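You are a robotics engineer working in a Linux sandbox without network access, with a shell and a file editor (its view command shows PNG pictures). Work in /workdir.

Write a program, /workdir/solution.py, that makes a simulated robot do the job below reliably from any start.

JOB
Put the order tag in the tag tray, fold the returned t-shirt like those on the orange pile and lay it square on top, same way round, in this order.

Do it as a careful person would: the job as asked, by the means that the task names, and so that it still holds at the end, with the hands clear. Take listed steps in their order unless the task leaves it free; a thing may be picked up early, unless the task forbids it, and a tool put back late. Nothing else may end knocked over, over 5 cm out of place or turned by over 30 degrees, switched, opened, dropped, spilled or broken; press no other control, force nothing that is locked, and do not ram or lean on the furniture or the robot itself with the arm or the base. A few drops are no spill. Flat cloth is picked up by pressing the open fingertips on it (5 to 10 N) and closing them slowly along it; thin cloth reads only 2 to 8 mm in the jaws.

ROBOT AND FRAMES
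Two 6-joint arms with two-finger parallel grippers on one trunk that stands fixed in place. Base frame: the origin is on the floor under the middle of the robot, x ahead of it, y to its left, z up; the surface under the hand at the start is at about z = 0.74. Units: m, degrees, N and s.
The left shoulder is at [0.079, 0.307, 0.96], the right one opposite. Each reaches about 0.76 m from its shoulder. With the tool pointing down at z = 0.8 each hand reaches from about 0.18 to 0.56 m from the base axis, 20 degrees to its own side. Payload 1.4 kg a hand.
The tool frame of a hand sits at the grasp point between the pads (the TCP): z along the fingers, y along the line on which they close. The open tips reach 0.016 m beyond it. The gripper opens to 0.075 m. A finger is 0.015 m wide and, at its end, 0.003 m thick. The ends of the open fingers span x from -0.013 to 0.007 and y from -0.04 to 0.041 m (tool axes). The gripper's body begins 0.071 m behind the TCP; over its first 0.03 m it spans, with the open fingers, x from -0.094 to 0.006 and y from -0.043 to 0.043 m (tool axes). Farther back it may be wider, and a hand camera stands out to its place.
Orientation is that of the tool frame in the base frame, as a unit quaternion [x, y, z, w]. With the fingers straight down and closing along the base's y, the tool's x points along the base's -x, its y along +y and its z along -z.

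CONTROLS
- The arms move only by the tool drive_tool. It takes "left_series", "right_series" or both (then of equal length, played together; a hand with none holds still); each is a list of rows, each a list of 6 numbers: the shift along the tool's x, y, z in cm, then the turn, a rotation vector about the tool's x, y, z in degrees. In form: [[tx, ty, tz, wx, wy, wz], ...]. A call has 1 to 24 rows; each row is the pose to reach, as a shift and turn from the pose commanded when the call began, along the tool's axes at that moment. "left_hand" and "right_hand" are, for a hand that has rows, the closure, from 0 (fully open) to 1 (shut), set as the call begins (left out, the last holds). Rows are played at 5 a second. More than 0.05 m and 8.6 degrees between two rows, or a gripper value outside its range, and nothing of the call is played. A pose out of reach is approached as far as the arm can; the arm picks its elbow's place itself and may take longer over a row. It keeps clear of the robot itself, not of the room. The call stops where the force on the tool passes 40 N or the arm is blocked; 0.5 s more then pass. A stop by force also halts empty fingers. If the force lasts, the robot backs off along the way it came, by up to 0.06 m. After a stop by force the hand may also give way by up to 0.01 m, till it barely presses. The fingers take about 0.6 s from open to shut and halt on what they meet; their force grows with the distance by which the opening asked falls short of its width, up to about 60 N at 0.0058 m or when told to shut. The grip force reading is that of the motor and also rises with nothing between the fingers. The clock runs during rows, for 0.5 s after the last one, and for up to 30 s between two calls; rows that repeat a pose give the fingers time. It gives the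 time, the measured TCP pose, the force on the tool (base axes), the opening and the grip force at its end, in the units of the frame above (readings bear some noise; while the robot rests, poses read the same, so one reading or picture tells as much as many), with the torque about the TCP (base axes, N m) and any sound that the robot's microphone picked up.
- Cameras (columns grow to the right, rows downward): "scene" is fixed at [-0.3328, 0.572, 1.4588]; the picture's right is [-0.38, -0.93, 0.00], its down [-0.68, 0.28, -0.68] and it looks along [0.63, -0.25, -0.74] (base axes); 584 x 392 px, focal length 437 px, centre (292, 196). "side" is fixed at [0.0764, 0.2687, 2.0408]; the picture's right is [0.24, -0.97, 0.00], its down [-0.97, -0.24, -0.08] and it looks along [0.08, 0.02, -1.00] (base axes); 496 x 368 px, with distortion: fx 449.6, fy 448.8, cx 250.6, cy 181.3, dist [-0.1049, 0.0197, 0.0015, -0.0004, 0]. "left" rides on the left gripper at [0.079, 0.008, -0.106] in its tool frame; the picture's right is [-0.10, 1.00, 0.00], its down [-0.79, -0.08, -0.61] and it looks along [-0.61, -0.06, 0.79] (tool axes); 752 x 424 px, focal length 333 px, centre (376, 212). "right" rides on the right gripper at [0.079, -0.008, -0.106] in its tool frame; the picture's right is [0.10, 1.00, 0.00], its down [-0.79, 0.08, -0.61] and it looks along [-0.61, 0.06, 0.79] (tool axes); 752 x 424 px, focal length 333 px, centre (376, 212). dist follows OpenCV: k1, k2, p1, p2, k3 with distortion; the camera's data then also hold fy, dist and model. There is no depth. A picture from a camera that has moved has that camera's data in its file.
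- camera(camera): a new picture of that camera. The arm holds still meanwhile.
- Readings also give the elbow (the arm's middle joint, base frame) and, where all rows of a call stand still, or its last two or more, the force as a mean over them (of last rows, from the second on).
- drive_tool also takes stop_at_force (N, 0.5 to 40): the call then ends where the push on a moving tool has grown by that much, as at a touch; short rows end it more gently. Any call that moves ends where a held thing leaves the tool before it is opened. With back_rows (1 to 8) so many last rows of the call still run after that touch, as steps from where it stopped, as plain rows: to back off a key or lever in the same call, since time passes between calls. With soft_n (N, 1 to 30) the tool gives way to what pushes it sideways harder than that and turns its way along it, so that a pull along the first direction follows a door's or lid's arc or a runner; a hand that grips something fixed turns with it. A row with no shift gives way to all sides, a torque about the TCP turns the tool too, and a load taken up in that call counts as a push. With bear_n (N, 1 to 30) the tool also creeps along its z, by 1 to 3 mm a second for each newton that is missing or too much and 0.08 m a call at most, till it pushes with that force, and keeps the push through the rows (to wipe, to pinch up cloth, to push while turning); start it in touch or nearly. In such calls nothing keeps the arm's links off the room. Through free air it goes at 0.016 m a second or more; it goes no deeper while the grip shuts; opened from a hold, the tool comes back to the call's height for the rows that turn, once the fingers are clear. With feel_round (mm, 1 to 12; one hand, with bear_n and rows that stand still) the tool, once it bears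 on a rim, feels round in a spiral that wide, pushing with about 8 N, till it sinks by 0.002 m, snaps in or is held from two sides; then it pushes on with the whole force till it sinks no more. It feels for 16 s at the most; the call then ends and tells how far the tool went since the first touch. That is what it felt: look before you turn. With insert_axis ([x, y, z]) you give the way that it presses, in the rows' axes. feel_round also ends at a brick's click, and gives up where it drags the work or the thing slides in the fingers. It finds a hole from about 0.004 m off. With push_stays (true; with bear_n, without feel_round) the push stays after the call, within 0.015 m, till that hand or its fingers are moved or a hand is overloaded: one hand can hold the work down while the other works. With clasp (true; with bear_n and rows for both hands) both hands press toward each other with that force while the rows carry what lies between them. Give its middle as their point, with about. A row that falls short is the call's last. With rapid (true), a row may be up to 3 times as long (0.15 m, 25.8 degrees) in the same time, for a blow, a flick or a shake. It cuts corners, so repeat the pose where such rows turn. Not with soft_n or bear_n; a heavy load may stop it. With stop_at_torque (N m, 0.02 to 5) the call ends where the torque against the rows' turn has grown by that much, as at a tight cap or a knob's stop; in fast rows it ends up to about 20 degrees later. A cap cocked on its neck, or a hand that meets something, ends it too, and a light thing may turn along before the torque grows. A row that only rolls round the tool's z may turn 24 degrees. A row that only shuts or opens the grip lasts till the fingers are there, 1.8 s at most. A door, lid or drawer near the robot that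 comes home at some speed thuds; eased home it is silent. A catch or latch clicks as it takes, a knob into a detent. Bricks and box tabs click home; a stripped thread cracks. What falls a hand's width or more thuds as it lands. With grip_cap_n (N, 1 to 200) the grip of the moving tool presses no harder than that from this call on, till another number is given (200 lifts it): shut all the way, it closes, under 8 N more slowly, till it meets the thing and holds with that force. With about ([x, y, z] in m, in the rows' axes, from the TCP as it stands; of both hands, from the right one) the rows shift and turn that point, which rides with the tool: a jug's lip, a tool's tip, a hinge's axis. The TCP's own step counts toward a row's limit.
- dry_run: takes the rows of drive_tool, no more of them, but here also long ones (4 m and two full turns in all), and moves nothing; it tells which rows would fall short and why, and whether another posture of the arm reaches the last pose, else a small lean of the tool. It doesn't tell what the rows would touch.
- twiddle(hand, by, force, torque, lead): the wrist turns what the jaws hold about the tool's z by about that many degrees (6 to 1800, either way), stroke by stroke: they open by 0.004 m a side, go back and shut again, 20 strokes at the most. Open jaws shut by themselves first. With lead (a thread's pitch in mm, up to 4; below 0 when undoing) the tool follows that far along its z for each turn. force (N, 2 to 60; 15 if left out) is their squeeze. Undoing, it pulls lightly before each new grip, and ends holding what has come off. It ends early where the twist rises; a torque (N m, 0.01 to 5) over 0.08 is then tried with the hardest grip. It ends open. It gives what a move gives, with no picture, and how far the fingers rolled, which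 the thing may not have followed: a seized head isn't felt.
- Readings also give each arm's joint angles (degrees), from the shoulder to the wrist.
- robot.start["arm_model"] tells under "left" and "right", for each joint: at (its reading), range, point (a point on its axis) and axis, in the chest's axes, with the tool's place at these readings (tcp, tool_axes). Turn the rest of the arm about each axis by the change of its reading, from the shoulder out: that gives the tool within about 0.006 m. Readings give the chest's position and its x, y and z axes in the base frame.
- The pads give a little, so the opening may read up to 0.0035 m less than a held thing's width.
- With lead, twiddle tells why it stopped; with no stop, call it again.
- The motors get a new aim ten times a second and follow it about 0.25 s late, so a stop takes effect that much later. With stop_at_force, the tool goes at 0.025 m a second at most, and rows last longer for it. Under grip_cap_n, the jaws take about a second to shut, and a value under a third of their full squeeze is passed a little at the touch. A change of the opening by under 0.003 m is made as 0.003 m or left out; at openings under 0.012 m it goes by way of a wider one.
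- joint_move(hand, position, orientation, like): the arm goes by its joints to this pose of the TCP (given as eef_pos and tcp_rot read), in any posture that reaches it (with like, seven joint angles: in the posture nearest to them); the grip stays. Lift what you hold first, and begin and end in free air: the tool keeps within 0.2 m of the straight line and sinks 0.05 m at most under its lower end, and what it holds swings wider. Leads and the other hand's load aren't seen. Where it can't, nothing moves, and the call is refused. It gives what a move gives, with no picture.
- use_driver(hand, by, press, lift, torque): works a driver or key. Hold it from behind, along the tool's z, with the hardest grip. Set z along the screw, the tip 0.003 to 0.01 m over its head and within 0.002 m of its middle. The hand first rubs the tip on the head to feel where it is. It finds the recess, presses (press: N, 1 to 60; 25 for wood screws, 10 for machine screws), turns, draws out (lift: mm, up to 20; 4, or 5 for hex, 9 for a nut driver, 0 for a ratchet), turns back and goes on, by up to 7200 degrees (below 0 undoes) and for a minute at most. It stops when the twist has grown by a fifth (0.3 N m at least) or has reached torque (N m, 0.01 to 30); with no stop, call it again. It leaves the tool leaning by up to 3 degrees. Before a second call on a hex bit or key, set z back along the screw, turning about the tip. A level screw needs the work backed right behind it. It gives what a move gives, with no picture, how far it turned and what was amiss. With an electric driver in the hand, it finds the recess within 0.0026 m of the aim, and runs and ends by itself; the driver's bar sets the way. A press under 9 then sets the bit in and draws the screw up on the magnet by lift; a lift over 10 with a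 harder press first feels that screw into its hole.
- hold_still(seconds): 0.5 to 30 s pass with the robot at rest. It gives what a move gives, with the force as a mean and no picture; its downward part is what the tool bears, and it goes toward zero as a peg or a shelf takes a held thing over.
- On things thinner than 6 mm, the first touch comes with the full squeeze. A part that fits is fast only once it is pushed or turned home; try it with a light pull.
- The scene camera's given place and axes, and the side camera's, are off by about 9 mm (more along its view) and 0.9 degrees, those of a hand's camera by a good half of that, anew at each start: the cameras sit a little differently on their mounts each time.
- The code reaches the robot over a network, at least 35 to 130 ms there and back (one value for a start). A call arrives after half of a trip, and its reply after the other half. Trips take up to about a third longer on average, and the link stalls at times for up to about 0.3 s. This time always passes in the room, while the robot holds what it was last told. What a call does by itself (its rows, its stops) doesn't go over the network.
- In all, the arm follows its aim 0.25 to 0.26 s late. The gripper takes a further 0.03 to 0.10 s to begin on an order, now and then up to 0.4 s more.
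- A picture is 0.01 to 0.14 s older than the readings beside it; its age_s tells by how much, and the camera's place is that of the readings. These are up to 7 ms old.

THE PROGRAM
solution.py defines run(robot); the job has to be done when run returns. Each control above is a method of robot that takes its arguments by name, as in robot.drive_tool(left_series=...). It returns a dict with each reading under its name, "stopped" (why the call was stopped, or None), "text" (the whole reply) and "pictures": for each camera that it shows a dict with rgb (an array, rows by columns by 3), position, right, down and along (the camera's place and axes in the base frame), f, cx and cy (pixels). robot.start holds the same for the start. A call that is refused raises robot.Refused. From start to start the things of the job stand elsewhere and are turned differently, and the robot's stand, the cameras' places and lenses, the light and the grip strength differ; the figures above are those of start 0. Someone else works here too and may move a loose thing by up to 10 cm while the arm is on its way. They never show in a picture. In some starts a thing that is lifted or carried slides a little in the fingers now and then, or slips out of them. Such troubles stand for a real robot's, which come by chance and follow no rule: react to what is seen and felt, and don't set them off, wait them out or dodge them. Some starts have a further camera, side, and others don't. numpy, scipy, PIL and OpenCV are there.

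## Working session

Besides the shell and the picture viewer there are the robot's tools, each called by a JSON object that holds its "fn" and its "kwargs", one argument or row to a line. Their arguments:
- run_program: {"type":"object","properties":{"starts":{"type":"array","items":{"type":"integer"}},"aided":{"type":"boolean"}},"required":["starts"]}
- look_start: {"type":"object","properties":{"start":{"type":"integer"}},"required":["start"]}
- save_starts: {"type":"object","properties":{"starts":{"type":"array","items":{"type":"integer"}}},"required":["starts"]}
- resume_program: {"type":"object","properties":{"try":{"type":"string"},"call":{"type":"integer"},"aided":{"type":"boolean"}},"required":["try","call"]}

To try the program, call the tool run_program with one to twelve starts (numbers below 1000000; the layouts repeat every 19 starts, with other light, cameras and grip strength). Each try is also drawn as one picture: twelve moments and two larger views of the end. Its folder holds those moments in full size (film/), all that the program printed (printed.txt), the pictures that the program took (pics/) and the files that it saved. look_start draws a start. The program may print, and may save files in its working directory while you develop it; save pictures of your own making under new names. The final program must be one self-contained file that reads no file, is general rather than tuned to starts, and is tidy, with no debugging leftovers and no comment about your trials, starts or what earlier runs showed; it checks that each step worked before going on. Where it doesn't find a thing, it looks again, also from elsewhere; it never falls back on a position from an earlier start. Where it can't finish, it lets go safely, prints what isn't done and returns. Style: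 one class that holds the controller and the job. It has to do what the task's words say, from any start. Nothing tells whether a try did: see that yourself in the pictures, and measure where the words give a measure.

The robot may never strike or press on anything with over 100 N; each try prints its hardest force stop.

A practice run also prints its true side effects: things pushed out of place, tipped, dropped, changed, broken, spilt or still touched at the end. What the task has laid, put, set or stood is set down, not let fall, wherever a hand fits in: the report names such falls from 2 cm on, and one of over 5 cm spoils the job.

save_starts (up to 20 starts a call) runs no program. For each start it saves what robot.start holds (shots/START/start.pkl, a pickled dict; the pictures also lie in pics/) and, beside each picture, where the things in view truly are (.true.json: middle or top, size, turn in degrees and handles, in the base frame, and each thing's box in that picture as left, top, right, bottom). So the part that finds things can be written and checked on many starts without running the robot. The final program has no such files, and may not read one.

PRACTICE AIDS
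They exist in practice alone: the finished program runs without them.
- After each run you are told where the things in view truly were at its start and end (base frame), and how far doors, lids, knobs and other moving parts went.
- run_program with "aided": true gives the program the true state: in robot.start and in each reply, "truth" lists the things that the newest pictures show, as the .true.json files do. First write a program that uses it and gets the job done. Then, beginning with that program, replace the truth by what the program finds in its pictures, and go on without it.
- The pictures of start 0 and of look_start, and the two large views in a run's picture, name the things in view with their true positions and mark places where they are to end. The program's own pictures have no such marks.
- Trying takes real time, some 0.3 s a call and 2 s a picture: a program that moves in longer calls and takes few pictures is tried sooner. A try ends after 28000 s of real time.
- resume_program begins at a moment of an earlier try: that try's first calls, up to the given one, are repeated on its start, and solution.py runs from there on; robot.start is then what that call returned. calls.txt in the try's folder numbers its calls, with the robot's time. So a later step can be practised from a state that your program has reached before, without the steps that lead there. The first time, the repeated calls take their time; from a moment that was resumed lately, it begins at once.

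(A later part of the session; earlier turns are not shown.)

```bash
cd /workdir && cat src/d_cloth.py
```

```text
    # -------------------------------------------------------- seeing the t-shirt

    def clearance(self, points, things=('tray', 'pile')):
        """How far points are from things."""
        return np.minimum.reduce([np.ones(np.shape(points)[:-1]), *(self.outside(box, points) for box in self.obstacles(things))])

    def room(self, points, things=('tray', 'pile')):
        """How far points are from the table's edge and from things."""
        return np.minimum(-self.outside(self.table, points), self.clearance(points, things))

    def chart(self, views, height=0.005):
        """The t-shirt from above: cells that some picture shows as cloth and none as table."""
        grid = self.grid((-0.1, -0.9), (1.0, 0.8), CELL)
        seen = []
        for view in views:
            labels = view['labels'].copy()
            for thing in ('tray', 'pile'):
                corners = self.solid(thing, self.places[thing])
                corners[:, :2] += 0.12 * (corners[:, :2] - self.places[thing][:2])
                pixels = self.pixels_of(view, corners)
                if np.abs(pixels).max() < 5000:
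                    hidden = cv2.fillConvexPoly(np.zeros_like(labels), cv2.convexHull(pixels.astype(np.int32)), 1)
                    labels[(hidden > 0) & (labels != TABLE)] = OTHER
            seen.append(self.sample(view, labels, grid, height))
        seen = np.array(seen)
        votes, bare = ((seen == CLOTH) | (seen == PRINT)).sum(axis=0), seen == TABLE
        # A view that alone shows much table where the others show cloth is misplaced.
        strays = (bare & (bare.sum(axis=0) == 1) & (votes >= 3)).sum(axis=(1, 2)) * CELL ** 2
        trusted = (strays < 0.003) | (strays < strays.max())
        cloth = (votes > 0) & ~bare[trusted].any(axis=0)
        cloth = self.morph(cloth & (self.outside(self.table, grid) < 0.002), cv2.MORPH_OPEN, 3)
        outlines = self.outlines(self.morph(cloth, cv2.MORPH_CLOSE, 5))
        if not outlines or max(map(cv2.contourArea, outlines)) * CELL ** 2 < 0.003:
            return None
        outline = max(outlines, key=cv2.contourArea)
        mask = cv2.fillPoly(np.zeros(cloth.shape, np.uint8), [outline], 1) > 0
        printed = self.morph(mask, cv2.MORPH_ERODE, 3) & ((seen == PRINT).sum(axis=0) > 0.5 * (seen == CLOTH).sum(axis=0))
        return {'grid': grid, 'mask': mask, 'points': grid[mask], 'print': grid[printed], 'views': views,
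                'outline': grid[outline[:, 1], outline[:, 0]], 'middle': grid[mask].mean(axis=0),
                'area': mask.sum() * CELL ** 2, 'height': height}

    def watch(self, middle, height=0.005):
        """Look at the t-shirt, thought to lie round a place, from several sides."""
        for attempt in range(3):
            views = []
            for hand in HANDS:
                if self.radius(hand, middle) < 0.75 or attempt:
                    for swing, distance in ((-12, 0.36), (12, 0.2)) if hand == 'left' else ((12, 0.36), (-12, 0.2)):
                        views.append(self.peek(hand, self.lookout(hand, middle, swing * (1 + 2 * attempt), distance)))
                self.rest([hand])
            shirt = self.chart(views + [self.shoot(camera) for camera in self.fixed_cameras], height)
            if shirt and (attempt or np.linalg.norm(shirt['middle'] - middle) < 0.2):
                return shirt
            middle = shirt['middle'] if shirt else middle
        raise RuntimeError('the t-shirt is not to be seen')

    @staticmethod
    def tip(shirt, spot):
        """A point of the outline, with the way into the cloth and the share of cloth round it."""
        near = shirt['points'][np.linalg.norm(shirt['points'] - spot, axis=1) < 0.04]
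        inward = near.mean(axis=0) - spot
        return {'at': spot, 'inward': inward / np.linalg.norm(inward), 'cover': len(near) * CELL ** 2 / (np.pi * 0.04 ** 2)}

    def tips(self, shirt):
        """The corners of the outline, sharpest first."""
        found = []
        for tip in sorted((self.tip(shirt, spot) for spot in shirt['outline'][::2]), key=lambda tip: tip['cover']):
            if tip['cover'] < 0.4 and all(np.linalg.norm(tip['at'] - other['at']) > 0.06 for other in found):
                found.append(tip)
        return found

    def edge_near(self, shirt, spot):
        """The point of the cloth's edge that is nearest to a spot, and the way into the cloth there."""
        outline = shirt['outline']
        index = np.linalg.norm(outline - spot, axis=1).argmin()
        piece = outline[np.arange(index - 6, index + 7) % len(outline)]
        middle = piece.mean(axis=0)
        along, inward = np.linalg.svd(piece - middle)[2]
        near = shirt['points'][np.linalg.norm(shirt['points'] - middle, axis=1) < 0.02]
        return middle + along * (along @ (outline[index] - middle)), inward * np.sign(inward @ (near.mean(axis=0) - middle))

    @staticmethod
    def beyond(polygon, points):
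        """How far points lie outside a polygon; negative within it."""
        edges = np.roll(polygon, -1, axis=0) - polygon
        spans = np.asarray(points)[..., None, :] - polygon
        shares = np.clip((spans * edges).sum(axis=-1) / (edges ** 2).sum(axis=-1), 0, 1)
        distances = np.linalg.norm(spans - shares[..., None] * edges, axis=-1).min(axis=-1)
        angles = np.degrees(np.arctan2(spans[..., 1], spans[..., 0]))
        winding = ShirtFolder.wrap(np.roll(angles, -1, axis=-1) - angles).sum(axis=-1)
        return np.where(np.abs(winding) > 180, -distances, distances)

    def fit(self, shirt, polygon, place):
        """The place (x, y, turn), near a given one, at which a pattern's outline best agrees with the cloth's."""
        outline = self.thinned(shirt['outline'], 250)
        terms = [(np.arange(3), lambda place: 1000 * self.beyond(polygon, self.to_local(place, outline)), 0.05)]
        return self.adjust(place, np.array([0.02, 0.02, 5]), terms, np.geomspace(15, 5, 6))

    @staticmethod
    def sun_on(shirt):
        """Where the print is, if most of it shows; else None."""
        return np.median(shirt['print'], axis=0) if len(shirt['print']) * CELL ** 2 > 0.002 else None

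    def recognise(self, shirt):
        """The place of the hem's middle and the way to the collar, for cloth that lies more or less open."""
        step, centre = 4 * CELL, np.array([0.21, 0.0])
        window = self.grid((-0.4, -0.4), (0.405, 0.405), step) + centre
        body = self.beyond(BODY, window) / step
        whole = np.minimum(self.beyond(SHIRT, window) / step, body)
        # Cloth counts for a place within the pattern and against it outside, most of all near the hem's edges.
        worth = np.select([whole > 0, body > 0, window[..., 0] > 0.25], [np.maximum(0.5 - 0.8 * whole, -2), 0.6, 0.7], 1.0)
        worth = (worth - 2 * body * np.exp(-body ** 2 / 4) * (window[..., 0] < 0.18)).astype(np.float32)
        cloth = cv2.resize(shirt['mask'].astype(np.float32), None, fx=0.25, fy=0.25, interpolation=cv2.INTER_AREA)
        spots, sun = shirt['grid'][0, 0] + step * (self.grid((0, 0), cloth.shape, 1) + 0.375), self.sun_on(shirt)
        best = (-np.inf, None)
        for turn in range(0, 360, 6):
            turned = cv2.warpAffine(worth, cv2.getRotationMatrix2D((40, 40), turn, 1), worth.shape,
                                    borderMode=cv2.BORDER_REPLICATE)
            score = cv2.filter2D(cloth, -1, turned, borderType=cv2.BORDER_CONSTANT)
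            if sun is not None:
                misses = np.linalg.norm(spots + self.to_base((0, 0, turn), SHIRT_SUN - centre) - sun, axis=-1)
                score = score + 150 / (1 + (misses / 0.03) ** 2)
            if score.max() > best[0]:
                best = score.max(), np.r_[self.to_base((*spots.reshape(-1, 2)[score.argmax()], turn), -centre), turn]
        return best[1]

    def corners(self, shirt, place):
        """The tips that stand for the hem's ends and the sleeves, in turn round the cloth, each with a cost for doubt."""
        local, found = self.to_local(place, shirt['outline']), []
        for side, part in ((-1, 'hem'), (-1, 'sleeve'), (1, 'sleeve'), (1, 'hem')):
            corner, outward, slack = ((0.0, 0.155), (-1.0, 1.0), 0.025) if part == 'hem' else ((0.31, 0.21), (0.3, 1.0), 0.045)
            index = (local * [1, side] @ outward).argmax()
            doubt = max(0.0, np.linalg.norm(local[index] * [1, side] - corner) / slack - 1)
            found.append({**self.tip(shirt, shirt['outline'][index]), 'part': part, 'doubt': 0.6 * doubt})
        return found

    def realign(self, hand, shirt, spot):
        """How far from its charted place a hand's camera, close by, sees the cloth's edge round a spot."""
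        view = self.shoot(hand)
        table = self.morph(self.morph(view['labels'] == TABLE, cv2.MORPH_OPEN, 3), cv2.MORPH_DILATE, 11)
        edge = np.vstack(self.outlines(self.morph(view['labels'] == CLOTH, cv2.MORPH_OPEN, 5)) + [np.zeros((0, 2), int)])
        rays = self.rays_of(view, edge[table[edge[:, 1], edge[:, 0]]])
        rays = self.thinned(rays[np.linalg.norm(self.on_plane(view, rays, shirt['height']) - spot, axis=1) < 0.1], 80)
        if len(rays) < 20:
            return np.zeros(2)
        # An edge that faces the camera shows its foot, one that faces away its top.
        points = np.array([self.on_plane(view, rays, height) for height in (0.003, shirt['height'] + 0.002)])
        outline = shirt['outline'][::3]
        terms = [(np.arange(2), lambda shift: 1000 * self.beyond(outline, points - shift).min(axis=0), 2 / len(rays))]
        return self.adjust(np.zeros(2), np.full(2, 0.004), terms, np.geomspace(25, 5, 6))

    # ------------------------------------------------------------ handling cloth

    def reach_margin(self, hand, points):
        """Roughly how far within a hand's reach points at the table's height lie."""
        radius = self.radius(hand, points)
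        return np.minimum.reduce([PINCH_REACH - radius, radius - 0.18,
                                  self.outside(MOUNTING_PLATE, points) - 0.075 - 0.35 * np.maximum(radius - 0.45, 0)])

    def pinch_margin(self, hand, points):
        return np.minimum.reduce([self.reach_margin(hand, points), -self.outside(self.table, points) - 0.01,
                                  self.clearance(points) - 0.045])

    def pinch_choices(self, hand, spot, heading):
        """All poses with level fingertips at a spot, best first, each with a cost for leaning and for its heading."""
        if self.room(spot, ['pile']) < 0.008 or self.clearance(spot, ['tray']) < 0.04:
            return []
        azimuth, choices = self.azimuth(hand, spot), []
        for swing, tilt in itertools.product(range(-105, 106, 15), range(-28, 45, 8)):
            axes = self.attitude(azimuth + swing, tilt)
            pose = self.point(spot, 0) - FINGER_TIP * axes[:, 2], axes
            if all(self.reaches(hand, pose[0] + rise * UP, axes) for rise in (-0.004, 0.04)):
                choices.append((abs(self.wrap(azimuth + swing - heading, 180)) + abs(tilt) + 0.1 * abs(swing), pose))
        return sorted(choices, key=lambda choice: choice[0])

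    def best_ways(self, choices):
        """Of each hand's ways, given with their costs, the cheapest that leave the arms room; or None."""
        if not all(choices.values()):
            return None
        if len(choices) == 1:
            return {hand: min(choice, key=lambda option: option[0])[1] for hand, choice in choices.items()}
        left, right = (np.array([[self.balls(hand, pose) for pose in way] for _, way in choices[hand]]) for hand in HANDS)
        gaps = np.array([(np.linalg.norm(balls[:, :, None, :3] - right[:, :, None, :, :3], axis=-1)
                          - balls[:, :, None, 3] - right[:, :, None, :, 3]).min(axis=(1, 2, 3)) for balls in left])
        costs = np.add.outer(*([cost for cost, _ in choices[hand]] for hand in HANDS))
        best = np.unravel_index((costs - 4000 * np.minimum(gaps, 0.04) + 1e4 * (gaps < ARMS_GAP)).argmin(), gaps.shape)
        return {hand: choices[hand][index][1] for hand, index in zip(HANDS, best)} if gaps[best] >= ARMS_GAP else None

    def holding_at(self, hand, tip, axes):
        """The pose with the fingertips at a point that differs least from these axes, or None."""
        for twist in (0, -12, 12, -24, 24, -36, 36, -50, 50):
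            pose = tip - FINGER_TIP * axes[:, 2], self.turn(2, twist) @ axes
            for _ in range(2):
                pose = pose and self.lean(hand, tip - FINGER_TIP * pose[1][:, 2], pose[1])
            if pose:
                return pose
        return None

    def plan_hold(self, tips, turns, heading):
        """Ways that pinch at each hand's first point and lead the tips through the others, turned as asked; or None."""
        choices = {}
        for hand, points in tips.items():
            choices[hand] = []
            for cost, first in self.pinch_choices(hand, points[0][:2], heading)[:40]:
                way, strain = [first], []
                for tip, turn in zip(points[1:], turns[1:]):
                    way.append(self.holding_at(hand, tip, turn @ first[1]))
                    if way[-1] is None or self.angle_between(way[-1][1], way[-2][1]) > 75:
                        break
                    strain.append(self.angle_between(way[-1][1], turn @ first[1]))
                else:
                    choices[hand].append((cost + np.mean(strain) + strain[-1], way))
        return self.best_ways(choices)

    def shifted(self, hand, pose, shift):
        """A pose moved by a level shift, and leaned if it then has to."""
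        return self.lean(hand, pose[0] + np.r_[shift, 0], pose[1]) or pose

    def hover(self, poses, opening):
        """Take empty hands to poses near each other, one after the other; whether they got there."""
        if len(poses) == 1:
            self.travel(*next(iter(poses.items())), 0.1, opening)
            return True
        second, height = max(itertools.product(HANDS, (0.06, 0.1, 0.16)), key=lambda option: self.gap_on_way(
            option[0], self.way_over(option[0], poses[option[0]], option[1]), poses[self.other(option[0])]))
        self.travel(self.other(second), poses[self.other(second)], 0.1, opening)
        return self.move({second: self.way_over(second, poses[second], height)}, 0.4, opening)

    def touch_down(self, aims, force):
        """Come down on what lies under the fingertips and bear on it."""
        self.move({hand: [(position + 0.014 * UP, axes)] for hand, (position, axes) in aims.items()}, 0.12)
        self.move({hand: [self.correct(hand, (position + 0.005 * UP, axes))] for hand, (position, axes) in aims.items()}, 0.1)
        light = list(aims)
        for _ in range(4):
            self.move({hand: [self.aimed(hand)] * 3 for hand in light}, bear_n=force)
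            light = [hand for hand in light if self.reading[hand + '_wrist_force'][2] < 4]
            if not light:
                break

    def close_on_cloth(self, aims, force):
        """Bear on the cloth and shut the fingers."""
< truncated lines 243-330 >

    def hanging_place(self):
        """Where the hands hold the cloth up: ahead of the robot, well over the table."""
        spots = np.c_[np.full(41, 0.44), np.linspace(-0.2, 0.2, 41)]
        return spots[(np.minimum(self.room(spots), 0.16) - 0.1 * np.abs(spots[:, 1])).argmax()]

    def plan_lift(self, poses, centre):
        """Waypoints that raise two pinches and turn them square to the robot without the arms' meeting; or None."""
        left, right = (poses[hand][0][:2] for hand in HANDS)
        middle, facing = (left + right) / 2, self.wrap(self.bearing(left - right) - 90)
        width, high, best = max(0.22, np.linalg.norm(left - right) - 0.02), self.hanging_place(), (ARMS_GAP, None)
        for turns, heights in (((0.8, 0.45), (0.22, 0.38)), ((0.6, 0.25), (0.14, 0.3)), ((0.55, 0.1), (0.07, 0.15))):
            steps = [self.pair((middle + centre) / 2, turns[0] * facing, width, heights[0]),
                     self.pair((centre + high) / 2, turns[1] * facing, width, heights[1]),
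                     self.pair(high, 0.0, width, HANG_HEIGHT)]
            ways = {hand: [(position, axes), self.lean(hand, position + 0.04 * UP, axes),
                           *(step[hand] for step in steps if all(step.values()))] for hand, (position, axes) in poses.items()}
            gap = all(steps[-1].values()) and min(self.least_gap(ways), 0.04)
            if gap > best[0]:
                best = gap, {hand: way[1:] for hand, way in ways.items()}
        return best[1]

    def lift_and_stretch(self, ways):
        """Raise both pinches, part them till the cloth is taut and shake it; the taut width, or None if it slipped."""
        high, width = self.hanging_place(), np.linalg.norm(ways['left'][-1][0] - ways['right'][-1][0])
        if not self.move(ways):
            return None
        while width - self.hands_apart() < 0.015:
            width += 0.035
            if width > 0.6 or not self.move_pair([(high, 0.0, width, HANG_HEIGHT)]):
                return None
        width = self.hands_apart() - 0.012
        shaken = self.move_pair([(high, 0.0, width, HANG_HEIGHT - dip) for dip in (0, 0.09, 0, 0.09, 0, 0)], speed=0.6)
        return width if shaken and all(map(self.has_cloth, HANDS)) else None

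    def best_lay(self, facings, rate):
        """The best rating of a lay and its end (x, y, facing); rate gets a function from the lay's frame to the base's."""
        ends = self.grid((0.1, -0.5), (0.72, 0.5), 0.01).reshape(-1, 2)
        scores = np.array([rate(lambda ahead, across: ends + self.to_base((0, 0, facing), (ahead, across)), facing)
                           - 1e-4 * abs(facing) for facing in facings])
        facing, end = np.unravel_index(scores.argmax(), scores.shape)
        return scores.max(), np.array([*ends[end], facings[facing]])

    def plan_lay(self, width, depth, margin=0.02, hem=None):
        """Where the hands end that lay cloth ahead of them, or behind them, so that its far tips can be pinched next;
        or the hem's ends, if the hem hangs from a hand."""
        covered = [(ahead, across * (0.02 + (width + ahead / depth * (0.33 - width)) / 2))
                   for ahead in np.linspace(0, depth, 5) for across in np.linspace(-1, 1, 7)]
        if hem is None:
            wanted = [(hand, depth - 0.01, side * 0.135) for hand, side in SIDES.items()]
            covered += [(-0.035, across) for across in (-0.1, 0.1)]
        else:
            across = SIDES[hem] * (width / 2 - 0.01)
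            wanted = [(hem, max(depth - 0.04, 0), across), (self.other(hem), min(depth + 0.04, 0), across)]
            covered += [(share * depth, -SIDES[hem] * (width / 2 + 0.08)) for share in (0.25, 0.5, 0.75)]

        def rate(at, facing):
            room = np.minimum.reduce([self.room(at(*spot)) for spot in covered])
            ends = {hand: at(0, side * width / 2) for hand, side in SIDES.items()}
            inside = np.minimum(*(-self.outside(self.table, end) - margin for end in ends.values()))
            reach = np.minimum.reduce([part for hand, side in SIDES.items() for part in (
                self.reach_margin(hand, ends[hand]) + 0.02 * (depth < 0),
                HIGH_REACH - self.radius(hand, at(depth, side * width / 2)))])
            onward = np.minimum(*(self.pinch_margin(hand, at(ahead, across)) for hand, ahead, across in wanted))
            return (np.minimum(room, 0.03) + 5 * np.minimum(room + 0.025, 0) + np.minimum(inside, 0.0) + 8 * np.minimum(reach, 0.0)
                    + 0.5 * np.minimum(onward, 0.04) + 2 * np.minimum(onward, 0.0) + 0.1 * np.minimum(room, onward)
                    + 5e-4 * SIDES.get(hem, 0) * facing)
        return self.best_lay(np.arange(-30.0, 31.0, 5.0), rate)[1]

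    def plan_final_lay(self, things=('tray', 'pile')):
        """A rating of the best lay for folding, by the hem and with the collar towards the robot, and its end."""
        def rate(at, _):
            def least(measure, alongs, acrosses):
                return np.minimum.reduce([measure(at(-along, across)) for along in alongs for across in acrosses])

            def inside(points):
                return -self.outside(self.table, points)

            def within(reach, along, across):
                return np.minimum(*(reach - self.radius(hand, at(-along, side * across)) for hand, side in SIDES.items()))

            def clear(points):
                return self.clearance(points, things)
            body = least(clear, np.linspace(-0.02, 0.38, 6), np.linspace(-0.157, 0.157, 5)) - 0.045
            sleeves = (0.23, 0.31), (-0.22, 0.22)
            lying = np.minimum(least(inside, (0, 0.38), (-0.09, 0.09)) - 0.015, least(inside, (0.32,), (0,)) - 0.07)
            near = least(lambda points: self.outside(MOUNTING_PLATE, points) - 0.05, (0.41,), (-0.075, 0.075))
            # The hands have to reach the hem's ends, the end of the half fold, and the pile before the fold.
            far = np.minimum(within(PINCH_REACH, 0.005, 0.146), within(0.667, -0.035, 0.08))
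            needs = np.minimum(far + 0.025, 0) + np.minimum(within(0.545, 0.445, 0.08), 0) + np.minimum(near, 0)
            return (2 * needs + np.minimum(body, 0) + np.minimum(lying, 0) + 0.15 * np.minimum(far, 0.03)
                    + 0.3 * np.minimum(least(clear, *sleeves) - 0.02, 0) + 0.15 * np.minimum(least(inside, *sleeves) - 0.02, 0)
                    + 0.1 * np.minimum(np.minimum(near, lying), 0.04))
        return self.best_lay(np.arange(-45.0, 46.0, 5.0), rate)

    @staticmethod
    def descent(run, length):
        """Distances from the end and heights by which a hand lays down cloth that hangs from it."""
        return [(run, length + 0.02), *np.linspace((run - 0.012, min(run, length) - 0.01), (0.025, 0.028), 6), (0.0, 0.02)]

    def lay_out(self, width, end, depth):
        """Lay the hanging cloth so that it ends ahead of the hands by a depth, or behind them if that is negative."""
        way, length = np.sign(depth) * self.direction(end[2]), abs(depth)
        run = max([run for run in np.arange(0.1, length + 0.02, 0.01)
                   if all(pose for height in (length + 0.02, HANG_HEIGHT - 0.04)
                          for pose in self.pair(end[:2] + (run + 0.01) * way, end[2], width, height).values())], default=0.1)
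        if not self.move_pair([(end[:2] + run * way, end[2], width, HANG_HEIGHT - 0.04)], speed=0.15):
            return False
        self.call('hold_still', seconds=1.0)
        if not self.move_pair([(end[:2] + along * way, end[2], width, height) for along, height in self.descent(run, length)],
                              speed=0.18):
            return False
        self.let_go(HANDS, {hand: [self.shifted(hand, self.aimed(hand), -0.025 * way)] for hand in HANDS})
        return True

    def holds(self, shirt, place, tried):
        """Ways to hold the t-shirt by two tips, most promising first: the tips, the kind of hold and how to lay it."""
        options = [(5 - 3 * min(np.linalg.norm(left['at'] - right['at']), 0.3) + left['cover'] + right['cover'],
                    (left, right), 'any') for left, right in itertools.permutations(self.tips(shirt), 2)]
        corners = self.corners(shirt, place) if shirt['area'] > HEAP_AREA else []
        face_up = self.sun_on(shirt) is not None
        for index, step in itertools.product(range(len(corners)), (1, -1)):
            left, right = corners[index], corners[(index + step) % 4]
            # Taken clockwise, the side that lies on top hangs towards the robot.
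            kind = left['part'], right['part'], (step == -1) != face_up
            lays = max(LAYS_LEFT.get(kind, 2.6), 1.6 * face_up)
            again = 2 * (tried[-1:] == [kind]) + 0.1 * tried.count(kind)
            options.append((lays + again + left['doubt'] + right['doubt'], (left, right), kind))
        ranked = []
        for cost, (left, right), kind in options:
            across = self.wrap(self.bearing(left['at'] - right['at']) - 90)
            if abs(across) < 115 and np.linalg.norm(left['at'] - right['at']) > 0.16:
                ranked.append((cost + 0.3 * (across / 90) ** 2 + 0.15 * self.chance.random(), (left, right), across, kind))
        return [option[1:] for option in sorted(ranked, key=lambda option: option[0])]

    def plan_grasp(self, shirt, place, tried):
        """The best hold that the hands can take: its kind, the poses for pinching and the way up; or None."""
        insets = (0.022, 0.034, 0.046) if self.sun_on(shirt) is None else (0.022, 0.034, 0.046, 0.06, 0.075)
        for tips, across, kind in self.holds(shirt, place, tried):
            choices = {}
            for hand, tip in zip(HANDS, tips):
                spots = (tip['at'] + inset * tip['inward'] for inset in insets)
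                choices[hand] = next(filter(None, (self.pinch_choices(hand, spot, 0.5 * across) for spot in spots)), [])
            ways = self.best_ways({hand: [(cost, [pose]) for cost, pose in choice] for hand, choice in choices.items()})
            poses = ways and {hand: way[0] for hand, way in ways.items()}
            lift = poses and self.plan_lift(poses, shirt['middle'])
            if lift:
                return kind, poses, lift
        return None

    def trail(self, hand, way):
        """Lead the hand that holds the cloth along a way, then lay the cloth in a line where both can take its ends."""
        middles = self.grid((0.15, -0.5), (0.65, 0.5), 0.02).reshape(-1, 2)
        best = (-np.inf, None)
        for angle in np.arange(20.0, 161.0, 10.0):
            half = 0.2 * self.direction(angle)
            room = np.minimum.reduce([self.room(middles + share * half) for share in np.linspace(-1, 1, 9)]) - 0.08
            reach = np.minimum(self.pinch_margin('left', middles + half), self.pinch_margin('right', middles - half))
            score = (np.minimum(room, 0.05) + 3 * np.minimum(room, 0) + 2 * np.minimum(reach, 0.08)
                     - 1e-4 * abs(angle - 90) - 0.05 * np.abs(middles[:, 1]))
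            if score.max() > best[0]:
                best = score.max(), (middles[score.argmax()] - half, middles[score.argmax()] + half)
        start, end = best[1] if hand == 'left' else best[1][::-1]
        way = [*way, (start, 0.52), *((end + share * (start - end), 0.025 + 0.45 * share ** 0.9) for share in np.linspace(1, 0, 7))]
        self.move({hand: [pose for pose in (self.stance(hand, self.point(*step)) for step in way) if pose]})
        self.let_go([hand])

    def fetch(self, shirt):
        """Lift the t-shirt with one hand, by a tip if one can be had, and lay it before both."""
        tips = [tip['at'] + 0.022 * tip['inward'] for tip in self.tips(shirt)]
        for spot in [*self.chance.permutation(tips), *self.chance.permutation(shirt['points'])[:100]]:
            hand = self.nearer_hand(spot)
            choices = self.pinch_margin(hand, spot) > 0 and self.pinch_choices(hand, spot, self.azimuth(hand, spot))
            if choices:
                if self.pinch({hand: choices[0][1]}, shirt):
                    self.trail(hand, [(spot, 0.07), ((spot + shirt['middle']) / 2, 0.25), (shirt['middle'], 0.45)])
                return
        raise RuntimeError('the t-shirt is out of reach')

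    def lies_flat(self, shirt, place, tolerance):
        """Whether the t-shirt lies face down with its collar towards the robot and its body spread out."""
        local = self.to_local(place, shirt['outline'])
        body = (local[:, 0] < 0.2) | (np.abs(local[:, 1]) < 0.1)
        pattern = self.grid((0, -0.24), (0.44, 0.24), 0.01)
        on_table = np.mean(self.outside(self.table, self.to_base(place, pattern[self.beyond(SHIRT, pattern) < 0])) < 0)
        return (np.percentile(np.abs(self.beyond(SHIRT, local[body])), 90) < tolerance
                and shirt['area'] > (0.15 - 1.6 * tolerance) * on_table
                and abs(self.wrap(place[2])) > 120 and len(shirt['print']) * CELL ** 2 < 0.0008)

    def shake_out(self, shirt, place, tried):
        """Lift the t-shirt and lay it again, more open than it was; whether that was the lay for folding."""
        grasp = self.plan_grasp(shirt, place, tried)
        if grasp is None:
            self.fetch(shirt)
            return False
        kind, poses, lift = grasp
        tried.append(kind)
        width = self.pinch(poses, shirt) and self.lift_and_stretch(lift)
        if not width:
            return False
        if kind == ('hem', 'hem', True) and width < 0.335:
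            return self.lay_out(width, self.plan_final_lay()[1], -0.42)
        if kind != 'any' and kind[0] != kind[1] and 0.3 < width < 0.42:
            # Held by a side, it is laid face up, so that the hem's ends then come into the proper hands.
            depth = 0.34 if kind[2] else -0.34
            self.lay_out(width, self.plan_lay(width, depth, hem=HANDS[kind.index('hem')]), depth)
        else:
            # Only after a lay by the sleeves, face down, do the far tips matter more than the near ones.
            margin = 0.02 if kind == ('sleeve', 'sleeve', False) else 0.09
            depth = 0.33 if shirt['area'] > HEAP_AREA else 0.25
            width = min(width, LAY_WIDTH)
            self.lay_out(width, self.plan_lay(width, depth, margin), depth)
        return False

    def spread(self, shirt):
        """Lay the t-shirt flat, face down, with its collar towards the robot; its chart and its place."""
        tried, place = [], self.recognise(shirt)
        for tolerance, _ in zip(np.linspace(0.009, 0.022, MOST_LAYS // 2), self.lays):
            final = self.shake_out(shirt, place, tried)
            if any(self.holding.values()):
                self.set_down()
            shirt = self.watch(self.hanging_place())
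            place = self.recognise(shirt)
            if final and self.lies_flat(shirt, self.fit(shirt, SHIRT, place), tolerance):
                return shirt, self.fit(shirt, SHIRT, place)
        raise RuntimeError('the t-shirt is not spread out')
```

```bash
cd /workdir && cat src/f_pile.py
```

```text
    # ---------------------------------------------------------- sliding the pile

    def view_pile(self, hands, spread=1):
        pile = self.places['pile']
        return [self.peek(hand, self.lookout(hand, pile, swing * spread, 0.14, 0.32, -2 * swing))
                for hand in hands or [self.nearer_hand(pile)] for swing in (-10, 10)]

    def table_within(self, views, place):
        """How much table the pictures show where the pile would hide it at a place."""
        spots = self.to_base(place, self.grid((-0.1, -0.085), (0.101, 0.086), 0.005))
        return np.mean([self.sample(view, view['labels'], spots, height) == TABLE
                        for view in views for height in (0.012, SIZES['pile'][2])])

    def track_pile(self, hands=None):
        """Find the pile again by the print on its top, near where it is thought to be, or else by a search."""
        guess = self.places['pile']
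        for attempt in range(1, 4):
            views = self.view_pile(hands, attempt)
            sun = self.read_print(views, self.place_in(guess, self.sun), self.sizes['pile'][2])
            if sun is not None:
                turns = self.wrap(sun[2] - self.sun[2] + 360 / SUN_RAYS * np.arange(-2, 3))
                self.places['pile'] = min(
                    (np.r_[self.to_base((*sun[:2], turn), -self.sun[:2]), turn] for turn in turns),
                    key=lambda place: self.table_within(views, place) + 0.15 * self.miss(place, guess))
                return
        self.look_for('pile')

    @staticmethod
    def spots_of(places, local):
        """Points given in the frames of many places, in the base frame."""
        turn, local = np.exp(1j * np.radians(places[..., 2])), np.asarray(local)
        spots = places[..., 0] + 1j * places[..., 1] + turn * (local[..., 0] + 1j * local[..., 1])
        return np.stack([spots.real, spots.imag], axis=-1)

    def cramping(self, places, boxes):
        """By how much the pile, at these places, comes too near to boxes, to the table's edge or to the end of reach."""
        spots = self.spots_of(places[..., None, :], PILE_RIM)
        room = np.minimum.reduce([self.outside(box, spots) for box in boxes]).min(axis=-1)
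        radius = np.minimum(*(self.radius(hand, places) for hand in HANDS))
        return np.maximum([0.025 - room, 0.07 + self.outside(self.table, places), 0.3 * (radius - 0.61)], 0).sum(axis=0)

    def way_round(self, goal, boxes):
        """The place by way of which the pile slides to a goal, clear of boxes and within reach."""
        start = self.places['pile']
        spots = np.vstack([goal[:2], self.grid((0.1, -0.7), (0.75, 0.5), 0.02).reshape(-1, 2)])
        vias = np.c_[spots, np.full(len(spots), start[2] + self.wrap(goal[2] - start[2]))]
        cramped = self.cramping(np.vstack([np.linspace(start, vias, 12), np.linspace(vias, vias[0], 12)]), boxes)
        first, second = (np.linalg.norm(spots - end[:2], axis=1) for end in (start, goal))
        radius = np.minimum(*(self.radius(hand, spots) for hand in HANDS))
        cost = (first + second + 10 * cramped.max(axis=0) + 10 * np.maximum(np.abs(radius - 0.42) - 0.17, 0)
                + 10 * np.maximum(0.12 - self.outside(MOUNTING_PLATE, spots), 0) + (first < 0.06))
        cost[1:] += 0.12
        cost[0] -= first[0] < 0.06
        return vias[cost.argmin()]

    def plan_slide(self, goal, most_tilt):
        """A hand and its poses, with the open fingertips on one spot of the pile all the way to a goal; or None."""
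        start = self.places['pile']
        places = np.linspace(start, goal, 5)
        hand = min(HANDS, key=lambda hand: self.radius(hand, places).max())
        outward, turns = self.azimuth(hand, places[self.radius(hand, places).argmax()]), places[:, 2] - places[2, 2]
        lead, options = 0.03 * self.direction(self.bearing(goal - start)), []
        for local, swing in itertools.product(self.grid((-0.07, -0.06), (0.071, 0.061), 0.01).reshape(-1, 2), range(-30, 31, 15)):
            spots, headings = self.spots_of(places, local), outward + swing + turns
            # The pull shifts the press ahead; too near the pile's edge, or the table's, that tips the shirts.
            margin = min(-self.outside((*place, *SIZES['pile'][:2]), spot + side * self.direction(heading + 90) + ahead)
                         for place, spot, heading in zip(places[::4], spots[::4], headings[::4])
                         for side in (-SLIDE_OPENING / 2, SLIDE_OPENING / 2) for ahead in (0, lead))
            # A pull beside the middle turns the pile one way; to turn it the other way as well would shear it.
            lever = (spots[0] - start[:2]) @ self.direction(self.bearing(goal - start) - 90)
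            if margin > 0.028 and self.room(spots, ()).min() > 0.105 and lever * (goal[2] - start[2]) > -1.0:
                stretch = max(self.radius(hand, spots).max() - 0.48, 0)
                options.append((stretch - 1.5 * min(margin, 0.045) + 0.1 * np.linalg.norm(local) + 1e-4 * abs(swing), spots, headings))
        for _, spots, headings in sorted(options, key=lambda option: option[0])[:25]:
            poses = [self.level_stance(hand, self.point(spot, SIZES['pile'][2] + 0.006), [heading], most_tilt)
                     for spot, heading in zip(spots, headings)]
            if all(poses) and self.within_joints(hand, poses[-1][0] + np.r_[1.8 * lead, -0.02], poses[-1][1]):
                return hand, [(self.point(spot, SIZES['pile'][2]) - FINGER_TIP * axes[:, 2], axes)
                              for spot, (_, axes) in zip(spots, poses)]
        return None

    def plan_drag(self, goal, boxes):
        """The hand and poses that drag the pile as far towards a goal as it safely goes; or None."""
        start = self.places['pile']
        leg = self.way_round(goal, boxes) - start
        return next(filter(None, (
            self.plan_slide(start + share * leg * [1, 1, turned], most_tilt)
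            for most_tilt, share, turned in itertools.product((22, 30), (1, 0.85, 0.7, 0.55, 0.4, 0.25), (1, 0.4))
            if share * np.linalg.norm(leg[:2]) > 0.06)), None)

    def bear_down(self, hand, shift, axes):
        """Shift a pressing hand's aim, deeper or less deep as its force asks for; whether it followed."""
        deeper = np.clip((SLIDE_PRESS - self.reading[hand + '_wrist_force'][2]) / 1500, -0.005, 0.006)
        return self.move({hand: [(self.aimed(hand)[0] + np.r_[shift, -deeper], axes)]}, 0.06, lag=0.08)

    def drag_pile(self, hand, way):
        """Press on the pile so firmly that it slides as one, and lead it along a way."""
        position, axes = way[0]
        self.travel(hand, self.shifted(hand, (position + 0.035 * UP, axes), (0, 0)), 0.16, SLIDE_OPENING)
        self.holding[hand] = True
        self.move({hand: [self.correct(hand, (position + 0.004 * UP, axes))]}, 0.06)
        for _ in range(12):
            if self.reading[hand + '_wrist_force'][2] > SLIDE_PRESS - 2:
                break
            self.bear_down(hand, (0, 0), axes)
        run = (way[-1][0] - position)[:2]
        # The loaded arm gives, so the fingertips stay a little behind their reading.
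        goal = self.actual(hand)[0][:2] + run * (1 + 0.012 / np.linalg.norm(run))
        for _ in range(50):
            left = goal - self.actual(hand)[0][:2]
            distance = np.linalg.norm(left)
            step = min(distance, 0.02)
            share = np.clip(1 - (distance - step) / np.linalg.norm(run), 0, 0.999) * (len(way) - 1)
            axes = self.between(way[int(share)], way[int(share) + 1], share % 1)[1]
            if (distance < 0.005 or not self.bear_down(hand, left * step / distance, axes)
                    or self.reading[hand + '_wrist_force'][2] < 0.45 * SLIDE_PRESS):
                break
        # The sideways pull is let off first, or the top shirt would slip as the press eases.
        position, axes = self.actual(hand)[0], self.aimed(hand)[1]
        self.move({hand: [(np.r_[position[:2], self.aimed(hand)[0][2]], axes)]}, 0.06, lag=0.08)
        self.holding[hand] = False
        self.move({hand: [self.shifted(hand, (position + rise * UP, axes), (0, 0)) for rise in (0.005, 0.08)]}, 0.1)
        self.places['pile'] = self.places['pile'] + np.r_[run - (goal - position[:2]), self.wrap(
            self.bearing(axes[:, 1]) - self.bearing(way[0][1][:, 1]))]

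    def push_attitudes(self):
        """Tool axes, best first, in which only the shut fingertips lead along x, each with the TCP's offset."""
        options, normals = [], np.r_[self.direction(np.array([-10, 10])), np.zeros((1, 2))]
        for lean, towards, roll in itertools.product(range(6, 55, 6), range(-80, 81, 20), range(0, 360, 15)):
            axes = self.turn(2, towards) @ self.turn(1, -lean) @ self.turn(2, roll) @ TOOL_DOWN
            end, body = FINGER_END @ axes.T, FINGER_BODY @ axes.T
            lead, floor = end[end[:, 0].argmax()], end[:, 2].min()
            gap = ((lead - body) @ normals).min()
            if gap > 0.002 and lead[2] - floor < 0.01 and body[:, 2].min() - floor > 0.004:
                options.append((min(gap, 0.02) - 0.5 * (lead[2] - floor) - 1e-4 * lean, axes,
                                np.array([-lead[0], -lead[1], 0.007 - floor])))
        return [option[1:] for option in sorted(options, key=lambda option: -option[0])]

    def push_poses(self, spots, normal, check):
        """Poses, all in one attitude, with the fingertips leading along a normal at the spots; or None."""
        turn = self.turn(2, normal)
        for axes, offset in self.push_attitudes:
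            poses = [(self.point(spot, 0) + turn @ offset, turn @ axes) for spot in spots]
            if check(*poses):
                return poses
        return None

    def push_reach(self):
        """How far from its shoulder a hand can push, for normals every ten degrees off the arm's direction."""
        reach = np.zeros(37)
        for index in range(19):
            for radius in np.arange(0.7, 0.2, -0.015):
                if self.push_poses([BASE['left'][:2] + (radius, 0)], 10 * index,
                                   lambda pose: self.within_joints('left', *pose)):
                    reach[index] = reach[36 - index] = radius
                    break
        return reach

    def push_moves(self):
        """Pushes in the pile's frame, as rows: contact, normal, the fingertips' stroke, and the pile's shift and turn."""
        rows = []
        for normal, offset, slant, length in itertools.product(
                (0, 90, 180, 270), (-0.07, -0.045, -0.02, 0.0, 0.02, 0.045, 0.07), (-15, 0), (0.02, 0.045, 0.08)):
            depth, span = PILE_FOOT / 2 if normal % 180 == 0 else PILE_FOOT[::-1] / 2
            start = np.array([-depth, offset * span / 0.1])
            stroke, place, contact = length * self.direction(slant * np.sign(offset)), np.zeros(3), start.copy()
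            for _ in range(8):
                # Quasi-static pushing: the force keeps within the friction cone, and the tip slides if it has to.
                step, lever = self.to_local((0, 0, place[2]), stroke / 8), np.array([-contact[1], contact[0]])
                mobility = np.eye(2) + np.outer(lever, lever) / PILE_GYRATION ** 2
                force = np.linalg.solve(mobility, step)
                force = np.array([1.0, np.clip(force[1] / force[0], -PUSH_FRICTION, PUSH_FRICTION)])
                force *= step[0] / (mobility @ force)[0]
                contact[1] += step[1] - (mobility @ force)[1]
                place = np.r_[self.to_base(place, force), place[2] + np.degrees(lever @ force / PILE_GYRATION ** 2)]
            if (offset or not slant) and abs(place[2]) < 26 and abs(contact[1]) < span - 0.012:
                frame = (0, 0, normal)
                rows.append([*self.to_base(frame, start), normal + place[2] / 2, *self.to_base(frame, stroke),
                             *self.to_base(frame, place[:2]), place[2]])
        return np.array(rows)

    def push_margin(self, hand, places, move):
        """How far within a hand's reach a push is, at these places of the pile."""
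        margins = []
        for share in (-0.2, 1.0):
            spots = self.spots_of(places, move[:2] + share * move[3:5])
            away = spots - BASE[hand][:2]
            off = (places[..., 2] + move[2] - np.degrees(np.arctan2(away[..., 1], away[..., 0]))) % 360
            margins += [np.interp(off, np.arange(0, 361, 10), self.push_reach) - 0.015 - self.radius(hand, spots),
                        self.radius(hand, spots) - 0.22, self.outside(MOUNTING_PLATE, spots) - 0.09]
        return np.minimum.reduce(margins)

    def push_price(self, places, move, boxes):
        """What a push costs at these places of the pile; without end where the hands lack reach or room for it."""
        behind = [self.spots_of(places, move[:2] - back * self.direction(move[2])) for back in (0.025, 0.06, 0.09)]
        margin = np.minimum.reduce([np.maximum(*(self.push_margin(hand, places, move) for hand in HANDS)),
                                    -self.outside(self.table, behind[0]) - 0.012, self.outside(self.wall(), behind[2]) - 0.085,
                                    *(self.outside(box, spots) - 0.025 for box in boxes for spots in behind[:2])])
        return np.where(margin > 0, PUSH_COST + 2 * np.maximum(0.025 - margin, 0), np.inf)

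    def pushed(self, places, move):
        return np.concatenate([self.spots_of(places, move[5:7]), places[..., 2:] + move[7]], axis=-1)

    def miss(self, places, goal):
        """How far the pile is from a goal at these places, its turn included."""
        return np.linalg.norm(places[..., :2] - goal[:2], axis=-1) + 0.0012 * np.abs(self.wrap(places[..., 2] - goal[2]))

    def push_outlook(self, goal, boxes):
        """A function that tells for places of the pile how far from a goal it will end, the pushes' cost included."""
        start, step = self.places['pile'], np.array([0.015, 0.015, 7.5])
        ends = np.array([start, [*goal[:2], start[2] + self.wrap(goal[2] - start[2])]])
        low, high = ends[1] - step * np.ceil((ends[1] - ends.min(axis=0)) / step + (12, 12, 8)), ends.max(axis=0) + step * (12, 12, 8)
        places = np.stack(np.meshgrid(*map(np.arange, low, high, step), indexing='ij'), axis=-1)
        cramped = 4 * np.maximum(self.cramping(places, boxes) - self.cramping(ends, boxes).max(), 0)
        outlook, free = self.miss(places, goal) + cramped, cramped < 0.1

        def look_up(places):
            cells = np.c_[places[:, :2], start[2] + self.wrap(places[:, 2] - start[2])] - low
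            return ndimage.map_coordinates(outlook, (cells / step).T, order=1, cval=1.0)
        pushes = []
        for move in self.push_moves:
            price = self.push_price(places[free], move, boxes) + cramped[free]
            cells = tuple(index[price < np.inf] for index in np.nonzero(free))
            pushes.append((cells, price[price < np.inf], ((self.pushed(places[cells], move) - low) / step).T))
        for _ in range(8):
            for cells, price, arrivals in pushes:
                outlook[cells] = np.minimum(outlook[cells], price + ndimage.map_coordinates(outlook, arrivals, order=1, cval=1.0))
        return look_up

    def plan_pushes(self, goal, boxes, outlook):
        """The pushes that are better than leaving the pile where it is, best first, with what they come to."""
        place = self.places['pile'][None]
        totals = [self.push_price(place, move, boxes)[0] + outlook(self.pushed(place, move))[0] for move in self.push_moves]
        return [(totals[index], self.push_moves[index]) for index in np.argsort(totals) if totals[index] < self.miss(place[0], goal)]

    def feel_table(self, hand, pose):
        """Touch the table at a pose; how far above it the fingertips then seem to be."""
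        self.touch_down({hand: pose}, 6)
        position, axes = self.actual(hand)
        return np.clip((position + FINGER_END @ axes.T)[:, 2].min() - TABLE_Z, -0.01, 0.012)

    def push_pile(self, move):
        """Make a push with the shut fingertips against the lowest shirt; False if no hand can."""
        place = self.places['pile']
        contact, normal = self.to_base(place, move[:2]), place[2] + move[2]
        stroke, back = self.to_base((0, 0, place[2]), move[3:5]), -0.03 * self.direction(normal)
        side = round(move[2] / 90) % 4
        slack = self.push_slack.get(side, 0.008)
        touch = contact + slack * self.direction(normal)
        for hand in sorted(HANDS, key=lambda hand: -self.push_margin(hand, place, move)):
            poses = self.push_poses([contact + back, touch, touch + stroke], normal, lambda first, second, last: (
                self.reaches(hand, *first) and self.reaches(hand, *second) and self.reaches(hand, *last, ['tray'])))
            above = poses and self.lean(hand, poses[0][0] + 0.09 * UP, poses[0][1])
            if not above:
                continue
            self.travel(hand, above, 0.15, 0.0)
            floor = self.feel_table(hand, (poses[0][0] - 0.003 * UP, poses[0][1]))
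            first, second, last = ((position + floor * UP, axes) for position, axes in poses)
            pushed = self.move({hand: [(first[0] + 0.015 * UP, first[1]), self.between(first, second, 0.5), second, last]}, 0.07)
            position, axes = self.aimed(hand)
            share = np.clip((position - second[0])[:2] @ stroke / (stroke @ stroke), 0, 1)
            expected = self.places['pile'] = place + share * (self.pushed(place, move) - place)
            self.move({hand: [(position + np.r_[back, 0.01], axes), self.leaned(hand, position + np.r_[back, 0.1], axes)]}, 0.15)
            self.track_pile()
            lost = (expected - self.places['pile'])[:2] @ self.direction(normal)
            self.push_slack[side] = np.clip(slack + 0.6 * lost * pushed, 0.0, 0.03)
            return True
        return False

    def slide_pile(self, goal, boxes=(), tolerance=0.02):
        """Bring the pile to a place, round boxes, looking after each move; whether it is there."""
        boxes = [*boxes, self.box_of('tray'), (*MOUNTING_PLATE[:3], *np.subtract(MOUNTING_PLATE[3:5], 0.04))]
        drags = 0 if self.sizes['pile'] == LOADED_PILE else MOST_DRAGS  # a press would spoil the t-shirt on top
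        outlook, prospects, futile, stuck = None, [], set(), False
        for _ in range(MOST_PUSHES):
            place = self.places['pile']
            miss = self.miss(place, goal)
            if miss < tolerance + 0.01 * stuck:
                break
            far = np.linalg.norm(place[:2] - goal[:2]) > 0.12
            drag = drags and (far or stuck and miss > 0.045) and self.plan_drag(goal, boxes)
            if drag:
                self.drag_pile(*drag)
                self.track_pile()
                drags, outlook, prospects, stuck = drags - 1, None, [], False
                continue
            outlook = outlook or self.push_outlook(goal, boxes)
            for prospect, move in self.plan_pushes(goal, boxes, outlook)[:30]:
                if tuple(move[:2]) not in futile and self.push_pile(move):
                    prospects.append(prospect)
                    futile = futile | {tuple(move[:2])} if self.miss(self.places['pile'], place) < 0.004 else set()
                    stuck = min(prospects[-3:]) > min(prospects[:-3], default=np.inf) - 0.004
                    break
            else:
                if stuck:
                    break
                stuck = True
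        return self.miss(self.places['pile'], goal) < tolerance + 0.02

    # -------------------------------------------------------------------- piling

    def plan_carry(self, shirt, packet):
        """Waypoints that take the folded t-shirt by the corners of its fold and draw it up on the pile; or None."""
        pile, top = self.places['pile'], SIZES['pile'][2]
        spots = self.corner_spots(shirt, (*packet[:2], packet[2] + 180), 0.005, 0.016)
        width = np.linalg.norm(spots['left'] - spots['right']) + 0.004
        way = [(0, 0), (0, 0.03), (0.08, 0.1), (0.25, 0.15), (0.55, 0.15), (0.78, 0.115), (0.92, top + 0.03), (1, top + 0.018)]
        tips = {hand: [self.point(spots[hand] + share * (self.to_base(pile, (-0.086, side * width)) - spots[hand]), height)
                       for share, height in way] for hand, side in zip(HANDS, (0.5, -0.5))}
        turns = [self.turn(2, min(1, 1.5 * share) * self.wrap(pile[2] - packet[2])) for share, _ in way]
        return self.plan_hold(tips, turns, packet[2] + 90)

    def carry_to_pile(self, shirt, packet):
        """Lay the folded t-shirt on the pile; False if the fingers got no hold of it."""
        ways = self.plan_carry(shirt, packet)
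        if ways is None:
            raise RuntimeError('the folded t-shirt is out of reach')
        shifts = self.pinch({hand: way[0] for hand, way in ways.items()}, shirt, 0.05)
        if shifts:
            self.sizes['pile'] = LOADED_PILE
            if not self.move({hand: [self.shifted(hand, pose, (shifts[hand] - shifts[self.other(hand)]) / 2)
                                     for pose in way[1:]] for hand, way in ways.items()}, 0.1):
                raise RuntimeError('the t-shirt has slipped on its way to the pile')
        self.let_go(HANDS, opening=0.035)
        return bool(shifts)

    def inspect_pile(self):
        """Note the t-shirt's print on the pile, to track the pile by; whether the t-shirt lies square."""
        pile, views = self.places['pile'], self.view_pile(HANDS)
        sun = self.read_print(views, self.place_in(pile, PILE_SUN), LOADED_PILE[2])
        if sun is None:
            return False
        self.sun = np.r_[self.to_local(pile, sun), self.wrap(sun[2] - pile[2])]
        local = self.grid((-0.17, -0.15), (0.17, 0.15), CELL)
        seen = np.array([self.sample(view, view['labels'], self.to_base(pile, local), LOADED_PILE[2]) for view in views])
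        cloth = local[((seen == CLOTH).sum(axis=0) > 2) & ~(seen == TABLE).any(axis=0)]
        overhang = (self.outside((0, 0, 0, *PILE_FOOT), cloth) > 0.018 + self.leniency).sum() * CELL ** 2
        return (np.abs(self.sun - PILE_SUN) < (0.028 + self.leniency, 0.026 + self.leniency, 13)).all() and overhang < 3e-4

    def take_off_pile(self):
        """Lift a t-shirt that lies badly on the pile off it again."""
        for spot in self.to_base(self.places['pile'], [(-0.02, 0.0), (0.06, 0.0), (0.0, 0.05), (0.0, -0.05)]):
            hand = self.nearer_hand(spot)
            pose = self.level_stance(hand, self.point(spot, LOADED_PILE[2] + FINGER_TIP),
                                     self.azimuth(hand, spot) + np.array([0, -30, 30]))
            if pose:
                self.travel(hand, self.lean(hand, pose[0] + 0.04 * UP, pose[1]), 0.17, 0.05)
                self.close_on_cloth({hand: pose}, 7)
                if self.has_cloth(hand):
                    self.trail(hand, [(spot, 0.2), (spot, 0.48)])
                    break
                self.let_go([hand])
        self.sizes['pile'], self.sun = SIZES['pile'], np.array(PILE_SUN)
```

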